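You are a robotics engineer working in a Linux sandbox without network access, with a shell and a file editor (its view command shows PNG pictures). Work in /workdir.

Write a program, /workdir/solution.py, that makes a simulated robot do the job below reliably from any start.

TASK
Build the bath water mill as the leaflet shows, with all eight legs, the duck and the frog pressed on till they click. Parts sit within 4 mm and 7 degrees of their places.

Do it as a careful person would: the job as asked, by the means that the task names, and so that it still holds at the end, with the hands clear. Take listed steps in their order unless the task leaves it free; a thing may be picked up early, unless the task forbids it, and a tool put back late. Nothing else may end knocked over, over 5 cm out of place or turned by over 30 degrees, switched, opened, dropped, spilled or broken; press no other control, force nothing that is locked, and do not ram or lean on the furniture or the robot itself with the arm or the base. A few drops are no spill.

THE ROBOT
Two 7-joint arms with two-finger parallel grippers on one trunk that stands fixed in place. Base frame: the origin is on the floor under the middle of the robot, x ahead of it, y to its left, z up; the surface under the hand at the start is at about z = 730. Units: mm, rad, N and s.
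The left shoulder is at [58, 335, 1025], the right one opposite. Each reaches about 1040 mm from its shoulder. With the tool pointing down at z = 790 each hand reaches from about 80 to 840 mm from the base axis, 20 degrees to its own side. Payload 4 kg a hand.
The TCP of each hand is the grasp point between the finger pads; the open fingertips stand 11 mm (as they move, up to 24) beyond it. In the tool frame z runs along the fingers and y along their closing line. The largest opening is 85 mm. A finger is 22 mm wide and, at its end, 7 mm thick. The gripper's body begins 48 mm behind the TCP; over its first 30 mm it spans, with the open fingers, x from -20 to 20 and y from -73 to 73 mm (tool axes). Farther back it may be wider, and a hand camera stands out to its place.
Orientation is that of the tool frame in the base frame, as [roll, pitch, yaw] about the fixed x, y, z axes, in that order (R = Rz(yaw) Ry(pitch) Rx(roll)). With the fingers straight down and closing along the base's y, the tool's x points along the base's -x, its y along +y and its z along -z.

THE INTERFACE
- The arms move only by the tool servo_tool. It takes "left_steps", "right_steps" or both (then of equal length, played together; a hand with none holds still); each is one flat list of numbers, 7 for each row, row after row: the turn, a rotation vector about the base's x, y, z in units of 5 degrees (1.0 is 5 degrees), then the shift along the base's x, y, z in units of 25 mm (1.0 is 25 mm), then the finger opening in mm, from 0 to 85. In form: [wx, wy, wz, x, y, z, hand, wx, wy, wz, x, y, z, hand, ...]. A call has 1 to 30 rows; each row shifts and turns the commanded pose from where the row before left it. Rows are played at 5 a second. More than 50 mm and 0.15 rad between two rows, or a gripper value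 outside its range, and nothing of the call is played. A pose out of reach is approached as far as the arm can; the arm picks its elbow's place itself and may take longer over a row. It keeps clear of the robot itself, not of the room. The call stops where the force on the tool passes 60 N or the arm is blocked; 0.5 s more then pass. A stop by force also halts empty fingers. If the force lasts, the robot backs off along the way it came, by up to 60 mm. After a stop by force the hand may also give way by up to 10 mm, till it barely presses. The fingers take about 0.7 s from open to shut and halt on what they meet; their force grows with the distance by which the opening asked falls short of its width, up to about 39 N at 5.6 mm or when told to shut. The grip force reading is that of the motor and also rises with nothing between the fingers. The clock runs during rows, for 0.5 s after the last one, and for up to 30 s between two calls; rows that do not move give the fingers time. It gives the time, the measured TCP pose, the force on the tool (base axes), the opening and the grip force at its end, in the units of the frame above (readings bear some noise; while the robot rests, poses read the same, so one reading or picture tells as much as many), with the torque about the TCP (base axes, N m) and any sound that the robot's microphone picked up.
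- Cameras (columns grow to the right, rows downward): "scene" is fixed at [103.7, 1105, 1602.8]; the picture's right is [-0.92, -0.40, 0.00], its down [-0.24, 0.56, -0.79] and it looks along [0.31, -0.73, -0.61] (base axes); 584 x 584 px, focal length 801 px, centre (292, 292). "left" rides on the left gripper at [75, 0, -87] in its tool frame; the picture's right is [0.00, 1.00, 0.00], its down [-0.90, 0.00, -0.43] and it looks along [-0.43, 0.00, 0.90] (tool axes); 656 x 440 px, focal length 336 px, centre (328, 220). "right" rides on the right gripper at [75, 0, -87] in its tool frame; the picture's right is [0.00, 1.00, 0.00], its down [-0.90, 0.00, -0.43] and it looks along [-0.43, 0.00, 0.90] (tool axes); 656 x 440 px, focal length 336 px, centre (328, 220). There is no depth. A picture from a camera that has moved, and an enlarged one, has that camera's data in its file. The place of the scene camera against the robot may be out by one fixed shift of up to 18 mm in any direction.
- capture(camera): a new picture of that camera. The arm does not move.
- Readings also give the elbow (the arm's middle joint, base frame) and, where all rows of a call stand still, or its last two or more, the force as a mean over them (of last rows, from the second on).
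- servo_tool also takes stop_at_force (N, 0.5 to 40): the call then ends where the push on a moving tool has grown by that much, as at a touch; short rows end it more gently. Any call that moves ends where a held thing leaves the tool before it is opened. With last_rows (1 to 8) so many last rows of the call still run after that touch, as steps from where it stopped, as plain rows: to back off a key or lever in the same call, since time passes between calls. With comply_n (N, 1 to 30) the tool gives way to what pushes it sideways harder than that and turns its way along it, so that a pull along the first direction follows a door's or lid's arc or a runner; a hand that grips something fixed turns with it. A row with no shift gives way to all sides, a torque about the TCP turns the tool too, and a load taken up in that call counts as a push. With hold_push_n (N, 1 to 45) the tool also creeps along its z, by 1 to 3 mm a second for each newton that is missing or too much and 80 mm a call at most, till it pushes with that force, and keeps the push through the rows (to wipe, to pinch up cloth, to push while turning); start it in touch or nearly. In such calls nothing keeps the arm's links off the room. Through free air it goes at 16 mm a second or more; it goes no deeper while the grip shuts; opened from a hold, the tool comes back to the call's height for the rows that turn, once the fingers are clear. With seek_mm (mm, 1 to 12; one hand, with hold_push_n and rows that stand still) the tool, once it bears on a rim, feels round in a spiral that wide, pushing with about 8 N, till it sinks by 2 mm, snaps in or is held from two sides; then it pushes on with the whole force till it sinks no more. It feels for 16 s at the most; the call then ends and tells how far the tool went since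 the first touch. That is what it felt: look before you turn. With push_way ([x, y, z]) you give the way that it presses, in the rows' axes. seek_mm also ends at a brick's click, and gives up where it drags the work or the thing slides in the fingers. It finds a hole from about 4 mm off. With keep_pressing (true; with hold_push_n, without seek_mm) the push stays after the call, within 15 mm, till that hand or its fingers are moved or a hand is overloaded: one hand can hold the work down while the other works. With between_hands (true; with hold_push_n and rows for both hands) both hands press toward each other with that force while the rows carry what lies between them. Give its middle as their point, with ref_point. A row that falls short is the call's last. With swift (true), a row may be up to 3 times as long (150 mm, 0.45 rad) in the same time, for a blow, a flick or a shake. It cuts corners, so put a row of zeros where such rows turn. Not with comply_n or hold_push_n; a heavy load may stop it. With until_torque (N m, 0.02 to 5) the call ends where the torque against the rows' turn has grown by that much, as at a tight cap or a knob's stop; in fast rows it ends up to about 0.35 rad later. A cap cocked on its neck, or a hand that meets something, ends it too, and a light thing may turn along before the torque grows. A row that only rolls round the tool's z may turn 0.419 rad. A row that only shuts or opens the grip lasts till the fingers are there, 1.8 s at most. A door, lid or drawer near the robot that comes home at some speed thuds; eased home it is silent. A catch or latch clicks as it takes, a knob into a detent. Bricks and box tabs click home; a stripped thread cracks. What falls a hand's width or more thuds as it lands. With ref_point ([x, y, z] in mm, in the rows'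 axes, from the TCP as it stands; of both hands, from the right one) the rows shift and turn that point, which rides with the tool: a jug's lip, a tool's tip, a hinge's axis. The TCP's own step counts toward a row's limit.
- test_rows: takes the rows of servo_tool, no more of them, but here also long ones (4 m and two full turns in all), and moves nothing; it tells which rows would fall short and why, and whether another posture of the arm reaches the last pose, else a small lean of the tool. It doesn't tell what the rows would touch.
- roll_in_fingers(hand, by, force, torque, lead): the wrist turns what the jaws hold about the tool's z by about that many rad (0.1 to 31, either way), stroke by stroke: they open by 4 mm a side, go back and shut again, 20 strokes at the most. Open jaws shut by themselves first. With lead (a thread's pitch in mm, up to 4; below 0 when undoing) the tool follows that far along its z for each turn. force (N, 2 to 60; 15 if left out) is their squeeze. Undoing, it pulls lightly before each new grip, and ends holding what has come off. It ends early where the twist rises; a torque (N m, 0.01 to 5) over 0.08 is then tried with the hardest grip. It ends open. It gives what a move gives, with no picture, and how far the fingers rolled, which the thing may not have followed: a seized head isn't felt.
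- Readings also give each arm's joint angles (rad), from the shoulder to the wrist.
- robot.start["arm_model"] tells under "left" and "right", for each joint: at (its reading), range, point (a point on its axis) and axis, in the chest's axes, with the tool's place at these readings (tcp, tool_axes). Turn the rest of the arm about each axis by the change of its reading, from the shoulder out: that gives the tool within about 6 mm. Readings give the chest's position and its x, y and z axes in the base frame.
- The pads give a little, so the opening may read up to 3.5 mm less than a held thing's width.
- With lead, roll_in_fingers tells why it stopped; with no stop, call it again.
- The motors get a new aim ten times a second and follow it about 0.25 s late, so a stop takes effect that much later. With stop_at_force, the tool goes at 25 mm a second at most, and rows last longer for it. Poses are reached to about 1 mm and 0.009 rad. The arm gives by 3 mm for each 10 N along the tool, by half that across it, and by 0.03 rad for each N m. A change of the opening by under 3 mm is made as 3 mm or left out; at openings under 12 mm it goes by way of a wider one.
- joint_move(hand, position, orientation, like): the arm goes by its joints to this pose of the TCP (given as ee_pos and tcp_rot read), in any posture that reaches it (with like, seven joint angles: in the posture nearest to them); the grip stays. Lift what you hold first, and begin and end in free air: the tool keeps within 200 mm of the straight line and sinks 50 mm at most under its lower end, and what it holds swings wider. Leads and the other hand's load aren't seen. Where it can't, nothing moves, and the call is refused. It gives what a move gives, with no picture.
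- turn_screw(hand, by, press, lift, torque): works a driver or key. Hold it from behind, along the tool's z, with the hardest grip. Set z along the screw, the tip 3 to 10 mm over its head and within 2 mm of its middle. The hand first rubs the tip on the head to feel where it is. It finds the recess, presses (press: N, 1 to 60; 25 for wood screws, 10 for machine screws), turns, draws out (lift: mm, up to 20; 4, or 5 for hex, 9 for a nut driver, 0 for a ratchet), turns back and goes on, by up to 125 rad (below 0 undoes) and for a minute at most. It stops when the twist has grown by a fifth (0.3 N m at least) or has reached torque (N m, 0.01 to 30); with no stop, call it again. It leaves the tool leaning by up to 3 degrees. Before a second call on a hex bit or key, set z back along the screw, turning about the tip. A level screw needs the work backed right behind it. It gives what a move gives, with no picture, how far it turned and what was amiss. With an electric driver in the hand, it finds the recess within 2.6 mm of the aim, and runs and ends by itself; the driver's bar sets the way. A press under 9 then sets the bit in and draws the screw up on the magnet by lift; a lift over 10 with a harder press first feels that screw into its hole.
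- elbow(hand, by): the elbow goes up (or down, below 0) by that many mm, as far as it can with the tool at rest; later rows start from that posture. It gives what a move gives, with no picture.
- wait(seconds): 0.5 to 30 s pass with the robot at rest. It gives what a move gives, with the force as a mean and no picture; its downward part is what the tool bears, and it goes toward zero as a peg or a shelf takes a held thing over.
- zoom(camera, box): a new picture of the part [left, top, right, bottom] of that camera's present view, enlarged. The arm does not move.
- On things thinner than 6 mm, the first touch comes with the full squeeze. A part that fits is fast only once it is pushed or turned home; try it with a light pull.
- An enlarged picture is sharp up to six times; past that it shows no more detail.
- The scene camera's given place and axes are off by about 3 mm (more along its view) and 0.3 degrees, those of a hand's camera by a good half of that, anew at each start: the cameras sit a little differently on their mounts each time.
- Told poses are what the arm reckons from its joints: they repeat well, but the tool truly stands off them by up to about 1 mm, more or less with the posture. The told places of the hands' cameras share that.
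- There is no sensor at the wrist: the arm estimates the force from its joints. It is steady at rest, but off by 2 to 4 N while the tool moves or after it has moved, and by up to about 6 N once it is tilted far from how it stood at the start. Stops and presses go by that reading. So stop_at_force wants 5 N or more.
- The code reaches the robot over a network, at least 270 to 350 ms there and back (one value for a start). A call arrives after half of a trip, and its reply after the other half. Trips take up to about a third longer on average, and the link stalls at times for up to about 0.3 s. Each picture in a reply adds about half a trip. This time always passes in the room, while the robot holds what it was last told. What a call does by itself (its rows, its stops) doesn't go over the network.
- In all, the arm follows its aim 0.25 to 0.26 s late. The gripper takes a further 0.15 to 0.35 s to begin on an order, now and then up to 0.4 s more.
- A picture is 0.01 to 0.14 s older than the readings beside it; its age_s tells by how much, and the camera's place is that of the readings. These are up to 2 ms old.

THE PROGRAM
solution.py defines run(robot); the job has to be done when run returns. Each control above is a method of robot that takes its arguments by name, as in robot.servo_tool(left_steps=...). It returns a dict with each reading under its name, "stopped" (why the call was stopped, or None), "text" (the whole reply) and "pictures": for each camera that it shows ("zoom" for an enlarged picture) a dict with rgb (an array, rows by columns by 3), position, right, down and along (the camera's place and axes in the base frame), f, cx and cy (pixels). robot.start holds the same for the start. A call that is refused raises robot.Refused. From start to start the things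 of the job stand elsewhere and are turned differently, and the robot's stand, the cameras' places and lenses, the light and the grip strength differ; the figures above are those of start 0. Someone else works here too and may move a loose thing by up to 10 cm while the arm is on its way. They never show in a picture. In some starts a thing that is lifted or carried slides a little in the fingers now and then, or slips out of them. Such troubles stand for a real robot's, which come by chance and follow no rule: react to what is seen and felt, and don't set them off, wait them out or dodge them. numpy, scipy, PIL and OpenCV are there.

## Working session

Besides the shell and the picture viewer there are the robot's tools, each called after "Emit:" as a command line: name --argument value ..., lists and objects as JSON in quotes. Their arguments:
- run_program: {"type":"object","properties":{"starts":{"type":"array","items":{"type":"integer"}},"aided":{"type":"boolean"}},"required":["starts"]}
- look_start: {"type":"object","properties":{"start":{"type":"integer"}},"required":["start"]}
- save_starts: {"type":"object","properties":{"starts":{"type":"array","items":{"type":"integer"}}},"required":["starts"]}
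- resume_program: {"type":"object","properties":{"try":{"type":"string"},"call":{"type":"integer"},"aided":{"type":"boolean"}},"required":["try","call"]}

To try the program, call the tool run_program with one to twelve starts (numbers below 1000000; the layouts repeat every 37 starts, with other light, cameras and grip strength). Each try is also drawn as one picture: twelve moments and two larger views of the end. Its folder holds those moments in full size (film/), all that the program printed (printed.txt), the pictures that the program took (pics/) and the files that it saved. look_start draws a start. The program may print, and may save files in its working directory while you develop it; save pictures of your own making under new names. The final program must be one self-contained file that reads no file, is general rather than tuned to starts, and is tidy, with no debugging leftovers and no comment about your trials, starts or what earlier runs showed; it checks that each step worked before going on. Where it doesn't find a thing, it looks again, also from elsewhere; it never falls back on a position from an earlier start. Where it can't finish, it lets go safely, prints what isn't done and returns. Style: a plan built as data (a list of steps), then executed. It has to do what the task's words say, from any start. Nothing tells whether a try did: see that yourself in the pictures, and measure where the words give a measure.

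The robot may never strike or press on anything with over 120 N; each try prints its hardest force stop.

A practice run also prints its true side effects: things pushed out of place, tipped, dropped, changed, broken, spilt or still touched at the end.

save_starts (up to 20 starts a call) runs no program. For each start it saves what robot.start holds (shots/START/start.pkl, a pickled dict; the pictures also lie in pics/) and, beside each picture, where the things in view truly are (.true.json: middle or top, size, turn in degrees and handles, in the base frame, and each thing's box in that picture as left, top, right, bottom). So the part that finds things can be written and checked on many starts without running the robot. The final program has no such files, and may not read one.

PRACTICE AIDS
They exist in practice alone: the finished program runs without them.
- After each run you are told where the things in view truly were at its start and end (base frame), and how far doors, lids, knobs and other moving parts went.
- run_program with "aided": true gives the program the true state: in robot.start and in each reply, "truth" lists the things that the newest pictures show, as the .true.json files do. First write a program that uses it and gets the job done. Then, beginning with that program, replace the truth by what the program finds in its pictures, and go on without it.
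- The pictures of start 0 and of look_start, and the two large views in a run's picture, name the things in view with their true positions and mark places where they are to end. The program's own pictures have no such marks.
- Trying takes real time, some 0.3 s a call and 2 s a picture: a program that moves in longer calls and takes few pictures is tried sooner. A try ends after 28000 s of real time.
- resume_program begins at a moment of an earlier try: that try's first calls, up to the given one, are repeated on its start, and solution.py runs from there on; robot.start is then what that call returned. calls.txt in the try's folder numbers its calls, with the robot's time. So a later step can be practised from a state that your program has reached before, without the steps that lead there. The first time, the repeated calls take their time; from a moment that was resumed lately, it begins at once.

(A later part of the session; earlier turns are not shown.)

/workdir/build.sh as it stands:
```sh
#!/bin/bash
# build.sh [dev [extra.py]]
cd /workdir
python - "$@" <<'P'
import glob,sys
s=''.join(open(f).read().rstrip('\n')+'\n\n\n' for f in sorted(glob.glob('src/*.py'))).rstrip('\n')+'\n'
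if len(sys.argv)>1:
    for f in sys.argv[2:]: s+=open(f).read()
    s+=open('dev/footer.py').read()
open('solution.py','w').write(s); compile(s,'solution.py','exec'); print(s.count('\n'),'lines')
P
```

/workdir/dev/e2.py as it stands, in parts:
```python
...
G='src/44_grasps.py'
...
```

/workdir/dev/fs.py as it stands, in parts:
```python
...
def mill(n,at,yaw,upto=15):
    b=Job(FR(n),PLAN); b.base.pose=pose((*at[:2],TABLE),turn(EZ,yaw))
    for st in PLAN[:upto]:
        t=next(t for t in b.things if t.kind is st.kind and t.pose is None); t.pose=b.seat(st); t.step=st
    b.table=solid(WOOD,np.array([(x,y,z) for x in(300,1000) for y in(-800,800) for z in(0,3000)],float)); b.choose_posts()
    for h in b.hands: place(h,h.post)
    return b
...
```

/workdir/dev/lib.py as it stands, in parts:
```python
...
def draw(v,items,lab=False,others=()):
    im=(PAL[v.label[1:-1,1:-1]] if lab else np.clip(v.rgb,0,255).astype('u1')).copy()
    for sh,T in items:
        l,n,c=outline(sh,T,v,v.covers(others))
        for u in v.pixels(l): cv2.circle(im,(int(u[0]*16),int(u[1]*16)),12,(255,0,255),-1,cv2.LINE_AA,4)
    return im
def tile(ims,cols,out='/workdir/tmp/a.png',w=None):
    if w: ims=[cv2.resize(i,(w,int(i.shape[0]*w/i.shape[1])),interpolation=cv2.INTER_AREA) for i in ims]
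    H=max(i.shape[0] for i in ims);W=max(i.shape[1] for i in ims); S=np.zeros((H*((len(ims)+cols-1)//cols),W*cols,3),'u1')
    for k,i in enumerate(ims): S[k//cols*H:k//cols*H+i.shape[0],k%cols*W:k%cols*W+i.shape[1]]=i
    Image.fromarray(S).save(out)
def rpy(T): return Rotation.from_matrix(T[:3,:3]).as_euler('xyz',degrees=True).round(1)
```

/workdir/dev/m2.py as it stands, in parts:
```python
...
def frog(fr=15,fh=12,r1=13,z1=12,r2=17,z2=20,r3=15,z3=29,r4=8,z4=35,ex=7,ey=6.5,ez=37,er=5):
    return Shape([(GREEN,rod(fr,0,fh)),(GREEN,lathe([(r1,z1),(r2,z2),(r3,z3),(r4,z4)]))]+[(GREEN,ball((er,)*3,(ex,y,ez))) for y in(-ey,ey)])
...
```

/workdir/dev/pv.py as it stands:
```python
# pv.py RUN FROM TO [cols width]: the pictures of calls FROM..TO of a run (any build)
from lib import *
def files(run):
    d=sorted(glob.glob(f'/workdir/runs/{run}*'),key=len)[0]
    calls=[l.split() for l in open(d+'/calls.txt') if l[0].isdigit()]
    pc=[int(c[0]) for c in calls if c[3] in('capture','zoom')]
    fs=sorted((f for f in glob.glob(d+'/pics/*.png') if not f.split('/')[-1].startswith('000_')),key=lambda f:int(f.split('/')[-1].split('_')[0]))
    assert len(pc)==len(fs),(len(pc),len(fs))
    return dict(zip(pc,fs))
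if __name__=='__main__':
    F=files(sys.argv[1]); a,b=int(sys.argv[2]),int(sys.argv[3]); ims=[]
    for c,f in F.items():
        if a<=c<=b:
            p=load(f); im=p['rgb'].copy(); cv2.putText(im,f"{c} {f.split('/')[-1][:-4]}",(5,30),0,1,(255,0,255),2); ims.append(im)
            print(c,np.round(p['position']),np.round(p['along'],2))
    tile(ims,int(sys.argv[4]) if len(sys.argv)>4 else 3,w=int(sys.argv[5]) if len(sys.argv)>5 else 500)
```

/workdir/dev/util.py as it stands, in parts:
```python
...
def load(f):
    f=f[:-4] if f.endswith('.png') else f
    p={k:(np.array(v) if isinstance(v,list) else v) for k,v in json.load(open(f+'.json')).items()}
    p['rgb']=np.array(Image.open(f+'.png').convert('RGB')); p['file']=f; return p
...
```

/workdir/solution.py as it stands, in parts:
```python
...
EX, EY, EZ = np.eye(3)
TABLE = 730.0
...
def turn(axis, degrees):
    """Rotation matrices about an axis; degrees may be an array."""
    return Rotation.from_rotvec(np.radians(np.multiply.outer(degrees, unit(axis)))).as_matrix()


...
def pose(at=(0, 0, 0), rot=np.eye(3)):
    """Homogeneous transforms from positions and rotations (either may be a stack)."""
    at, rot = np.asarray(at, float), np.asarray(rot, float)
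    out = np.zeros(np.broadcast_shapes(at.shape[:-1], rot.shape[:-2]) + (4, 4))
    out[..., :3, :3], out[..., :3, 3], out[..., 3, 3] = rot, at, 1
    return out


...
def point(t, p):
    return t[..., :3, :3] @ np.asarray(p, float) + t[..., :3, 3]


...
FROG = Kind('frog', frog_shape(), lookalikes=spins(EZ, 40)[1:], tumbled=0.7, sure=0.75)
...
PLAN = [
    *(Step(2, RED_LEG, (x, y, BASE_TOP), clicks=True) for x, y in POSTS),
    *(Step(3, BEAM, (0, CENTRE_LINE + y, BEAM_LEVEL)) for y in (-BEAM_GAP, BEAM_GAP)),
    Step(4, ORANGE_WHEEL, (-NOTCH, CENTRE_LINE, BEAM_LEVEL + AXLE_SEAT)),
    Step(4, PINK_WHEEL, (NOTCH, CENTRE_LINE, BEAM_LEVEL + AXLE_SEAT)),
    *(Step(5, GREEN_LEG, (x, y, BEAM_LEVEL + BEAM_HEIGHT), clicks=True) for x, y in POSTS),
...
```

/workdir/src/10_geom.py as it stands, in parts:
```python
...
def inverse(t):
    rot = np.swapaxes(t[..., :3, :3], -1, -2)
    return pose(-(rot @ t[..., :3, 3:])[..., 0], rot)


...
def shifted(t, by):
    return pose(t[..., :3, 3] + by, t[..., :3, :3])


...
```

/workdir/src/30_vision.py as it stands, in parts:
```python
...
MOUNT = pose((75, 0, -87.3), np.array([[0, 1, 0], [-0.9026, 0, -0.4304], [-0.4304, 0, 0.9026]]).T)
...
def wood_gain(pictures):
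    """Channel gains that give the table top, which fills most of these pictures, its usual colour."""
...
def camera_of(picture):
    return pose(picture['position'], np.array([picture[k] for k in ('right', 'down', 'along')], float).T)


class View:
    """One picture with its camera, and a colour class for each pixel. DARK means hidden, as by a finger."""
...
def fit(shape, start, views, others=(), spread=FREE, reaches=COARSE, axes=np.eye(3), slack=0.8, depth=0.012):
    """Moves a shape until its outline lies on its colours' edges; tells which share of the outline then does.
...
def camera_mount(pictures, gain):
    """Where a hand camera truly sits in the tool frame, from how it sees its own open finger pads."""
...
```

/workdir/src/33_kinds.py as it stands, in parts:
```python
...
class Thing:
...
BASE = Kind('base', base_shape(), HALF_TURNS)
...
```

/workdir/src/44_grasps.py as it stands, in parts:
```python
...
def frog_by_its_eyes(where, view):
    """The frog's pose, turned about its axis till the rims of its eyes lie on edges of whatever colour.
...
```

Emit:
resume_program --try "053_start498" --call 946 --aided true

```text
start 498: the program ran to its end; ended at 1747 s after 2 calls; force stops 0; side effects: none; picture: runs/054_start498/film.png
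truly, at the start (base frame, mm): water mill base middle [482.0, 37.0, 744.0], turned 165.0 degrees; yellow notched beam middle [517.0, 331.0, 755.0], turned -90.0 degrees; yellow notched beam middle [582.0, 331.0, 755.0], turned -90.0 degrees; orange paddle wheel middle [500.0, -166.0, 774.0], turned -80.0 degrees; pink paddle wheel middle [519.0, -272.0, 774.0], turned -80.0 degrees; white mill deck middle [618.0, -229.0, 764.0], turned -80.0 degrees; blue mill hopper middle [347.0, -185.0, 764.0], turned 9.0 degrees; blue mill hopper middle [394.0, -269.0, 766.0], turned -80.0 degrees; red mill leg middle [398.0, 290.0, 748.0], turned 107.0 degrees; green mill leg middle [458.0, 321.0, 749.0], turned -114.0 degrees; red mill leg middle [350.0, 387.0, 746.0], turned -80.0 degrees; green mill leg middle [457.0, 530.0, 741.0], turned 43.0 degrees; red mill leg middle [523.0, 497.0, 741.0], turned -155.0 degrees; green mill leg middle [447.0, 303.0, 768.0], turned -90.0 degrees; red mill leg middle [410.0, 223.0, 749.0], turned -38.0 degrees; green mill leg middle [501.0, 192.0, 745.0], turned -30.0 degrees
truly, at the end (base frame, mm): water mill base middle [483.0, 36.0, 744.0], turned 165.0 degrees; yellow notched beam middle [468.0, -19.0, 813.0], turned -15.0 degrees; yellow notched beam middle [487.0, 51.0, 813.0], turned -15.0 degrees; orange paddle wheel middle [519.0, 5.0, 812.0], turned -15.0 degrees; pink paddle wheel middle [436.0, 27.0, 812.0], turned -15.0 degrees; white mill deck middle [478.0, 16.0, 888.0], turned 165.0 degrees; blue mill hopper middle [533.0, 1.0, 887.0], turned 35.0 degrees; blue mill hopper middle [422.0, 32.0, 887.0], turned -153.0 degrees; red mill leg middle [395.0, 76.0, 777.0], turned -43.0 degrees; green mill leg middle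 [377.0, 6.0, 851.0], turned 74.0 degrees; red mill leg middle [579.0, 27.0, 777.0], turned 131.0 degrees; green mill leg middle [560.0, -43.0, 851.0], turned 53.0 degrees; red mill leg middle [560.0, -43.0, 777.0], turned -149.0 degrees; green mill leg middle [579.0, 27.0, 851.0], turned -70.0 degrees; red mill leg middle [376.0, 6.0, 777.0], turned -117.0 degrees; green mill leg middle [395.0, 76.0, 851.0], turned 22.0 degrees
left {'name': 'water mill base', 'centre': [483.0, 36.0, 744.0], 'size': [240.0, 150.0, 27.0], 'yaw': 165.0, 'tilt': 0, 'foot_top_z': [730.0, 757.0]}
right {'name': 'water mill base', 'centre': [483.0, 36.0, 744.0], 'size': [240.0, 150.0, 27.0], 'yaw': 165.0, 'tilt': 0, 'foot_top_z': [730.0, 757.0]}
```

```bash
cd /workdir; ./build.sh; cmp solution.py old/solution_053.py && echo restored
```

```text
2143 lines
restored
```

```bash
cd /workdir; python3 - <<'E'
import sys; sys.path.insert(0,'dev')
from lib import *
base=pose((483,36,TABLE),turn(EZ,165)); T=base@PLAN[-2].seat; m=point(T,FROG.shape.middle); print('ideal',m,rpy(T))
open('solution.py','w').write(f'''import numpy as np
def run(robot):
    for side in ('left', 'right'):
        p = robot.capture(camera=side)['pictures'][side]
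        d = np.array({m.tolist()}) - p['position']
        u, v = (p['f'] * d @ p[k] / (d @ p['along']) + p[c] for k, c in (('right', 'cx'), ('down', 'cy')))
        if 60 < u < 590 and 45 < v < 395:
            for t in robot.zoom(camera=side, box=[u - 60, v - 40, u + 60, v + 40]).get('truth', []):
                if 'frog' in str(t):
                    print(side, t)
''')
E
```

```text
ideal [544.75  73.29 766.68] [ 0.  0. 75.]
```

Emit:
resume_program --try "053_start498" --call 946 --aided true

```text
start 498: the program ran to its end; ended at 1749 s after 4 calls; force stops 0; side effects: none; picture: runs/055_start498/film.png
truly, at the start (base frame, mm): water mill base middle [482.0, 37.0, 744.0], turned 165.0 degrees; yellow notched beam middle [517.0, 331.0, 755.0], turned -90.0 degrees; yellow notched beam middle [582.0, 331.0, 755.0], turned -90.0 degrees; orange paddle wheel middle [500.0, -166.0, 774.0], turned -80.0 degrees; pink paddle wheel middle [519.0, -272.0, 774.0], turned -80.0 degrees; white mill deck middle [618.0, -229.0, 764.0], turned -80.0 degrees; blue mill hopper middle [347.0, -185.0, 764.0], turned 9.0 degrees; blue mill hopper middle [394.0, -269.0, 766.0], turned -80.0 degrees; red mill leg middle [398.0, 290.0, 748.0], turned 107.0 degrees; green mill leg middle [458.0, 321.0, 749.0], turned -114.0 degrees; red mill leg middle [350.0, 387.0, 746.0], turned -80.0 degrees; green mill leg middle [457.0, 530.0, 741.0], turned 43.0 degrees; red mill leg middle [523.0, 497.0, 741.0], turned -155.0 degrees; green mill leg middle [447.0, 303.0, 768.0], turned -90.0 degrees; red mill leg middle [410.0, 223.0, 749.0], turned -38.0 degrees; green mill leg middle [501.0, 192.0, 745.0], turned -30.0 degrees
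truly, at the end (base frame, mm): water mill base middle [483.0, 36.0, 744.0], turned 165.0 degrees; yellow notched beam middle [468.0, -19.0, 813.0], turned -15.0 degrees; yellow notched beam middle [487.0, 51.0, 813.0], turned -15.0 degrees; orange paddle wheel middle [519.0, 5.0, 812.0], turned -15.0 degrees; pink paddle wheel middle [436.0, 27.0, 812.0], turned -15.0 degrees; white mill deck middle [478.0, 16.0, 888.0], turned 165.0 degrees; blue mill hopper middle [533.0, 1.0, 887.0], turned 35.0 degrees; blue mill hopper middle [422.0, 32.0, 887.0], turned -153.0 degrees; red mill leg middle [395.0, 76.0, 777.0], turned -43.0 degrees; green mill leg middle [377.0, 6.0, 851.0], turned 74.0 degrees; red mill leg middle [579.0, 27.0, 777.0], turned 131.0 degrees; green mill leg middle [560.0, -43.0, 851.0], turned 53.0 degrees; red mill leg middle [560.0, -43.0, 777.0], turned -149.0 degrees; green mill leg middle [579.0, 27.0, 851.0], turned -70.0 degrees; red mill leg middle [376.0, 6.0, 777.0], turned -117.0 degrees; green mill leg middle [395.0, 76.0, 851.0], turned 22.0 degrees
```

```bash
cd /workdir; ./build.sh; cmp solution.py old/solution_053.py && echo restored
```

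```text
2143 lines
restored
```

```bash
cd /workdir/dev; ls ../runs/055_start498/pics; cat > ../tmp/f498.py <<'E'
import sys;sys.path.insert(0,'/workdir/dev')
from lib import *
from pv import files
F=files('053_start498'); G={};M={}
for h in('left','right'):
    fs=[f for f in F.values() if f.endswith(h+'.png')][:6]; ps=[load(f) for f in fs]; G[h]=wood_gain(ps); M[h]=camera_mount(ps,G[h])
fs=[f for f in sorted(glob.glob('/workdir/runs/055_start498/pics/*.png')) if not f.split('/')[-1].startswith('000')]
base=pose((483,36,TABLE),turn(EZ,165)); mill=[Thing(BASE,base)]+[Thing(t.kind,base@t.seat) for t in PLAN]; frog=mill[-2]
vs=[];ims=[]
for f in fs:
    if not f.endswith('zoom.png'): h=f.split('_')[-1][:-4]; continue
    p=load(f); vs.append(View(p,camera_of(p)@inverse(MOUNT)@M[h],G[h])); print(f,h,np.round(p['position']),np.round(p['along'],2))
g=fit(frog.shape,frog.pose,vs,mill[:-2],(5,5,10,4,4,4),slack=1.5); e=frog_by_its_eyes(g.pose,vs[0])
print(g.share,(inverse(frog.pose)@g.pose)[:3,3],rpy(inverse(frog.pose)@g.pose),[rpy(inverse(frog.pose)@frog_by_its_eyes(g.pose,v)) for v in vs])
u=fit(frog.shape,frog.pose,vs,mill[:-2],(.01,.01,10,.01,.01,.01),slack=2); print('held upright on the stud',u.share,rpy(inverse(frog.pose)@u.pose),u.drifts)
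for v,d in zip(vs,u.drifts): ims+=[draw(v,[(frog.shape,shifted(frog.pose,d))]),draw(v,[],lab=True)]
tile(ims,2)
E
python3 ../tmp/f498.py
```

```text
1010_zoom.json
1010_zoom.png
1011_left.json
1011_left.png
1012_zoom.json
1012_zoom.png
1013_right.json
1013_right.png
1014_zoom.json
1014_zoom.png
/workdir/runs/055_start498/pics/1010_zoom.png right [ 435. -517. 1134.] [ 0.07  0.86 -0.5 ]
/workdir/runs/055_start498/pics/1012_zoom.png left [595. 174. 937.] [-0.37 -0.72 -0.58]
/workdir/runs/055_start498/pics/1014_zoom.png right [ 435. -517. 1134.] [ 0.07  0.86 -0.5 ]
0.71875 [ 0.36  0.25 -2.07] [-0.8 -5.2 -0.6] [array([-0.5, -5.2, -3.8]), array([-0.9, -5.2, -0.2]), array([-0. , -5.2, -9.3])]
held upright on the stud 0.6046511627906976 [-0.   0.  -0.6] [array([0., 0., 0.]), array([-1.43, -2.5 , -1.28]), array([0., 0., 0.])]
```

View /workdir/tmp/a.png

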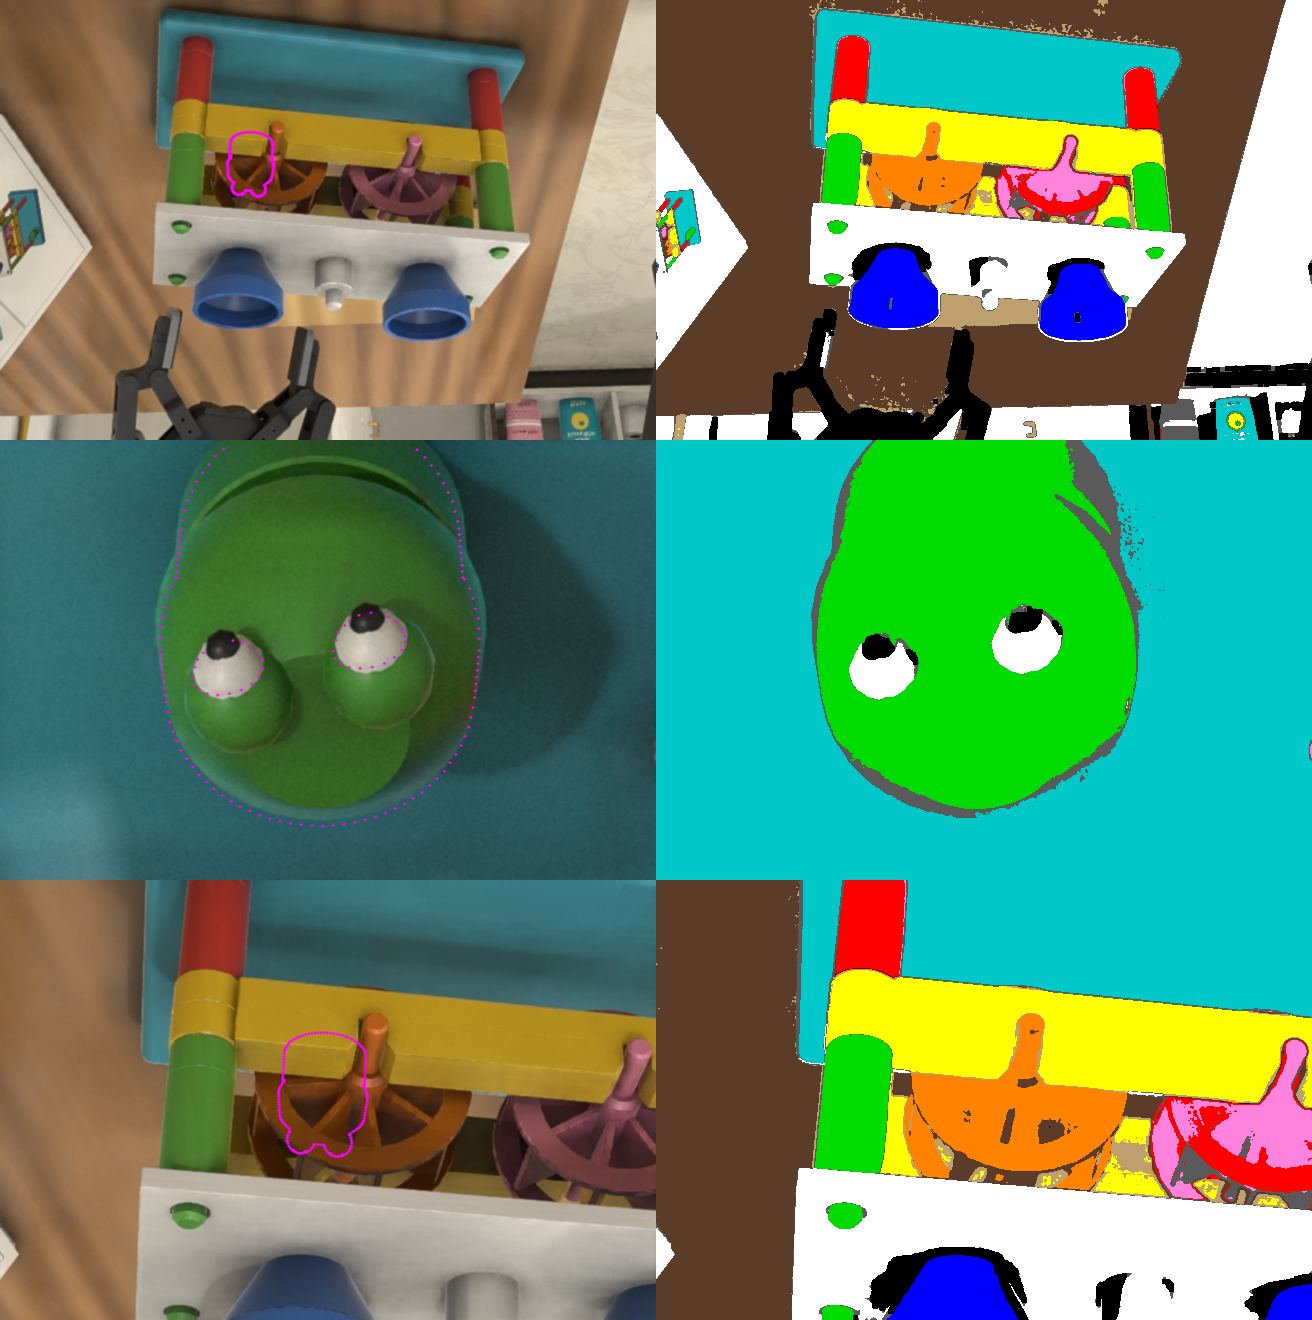

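```bash
cd /workdir; cmp solution.py old/solution_053.py && echo clean
```

```text
clean
```

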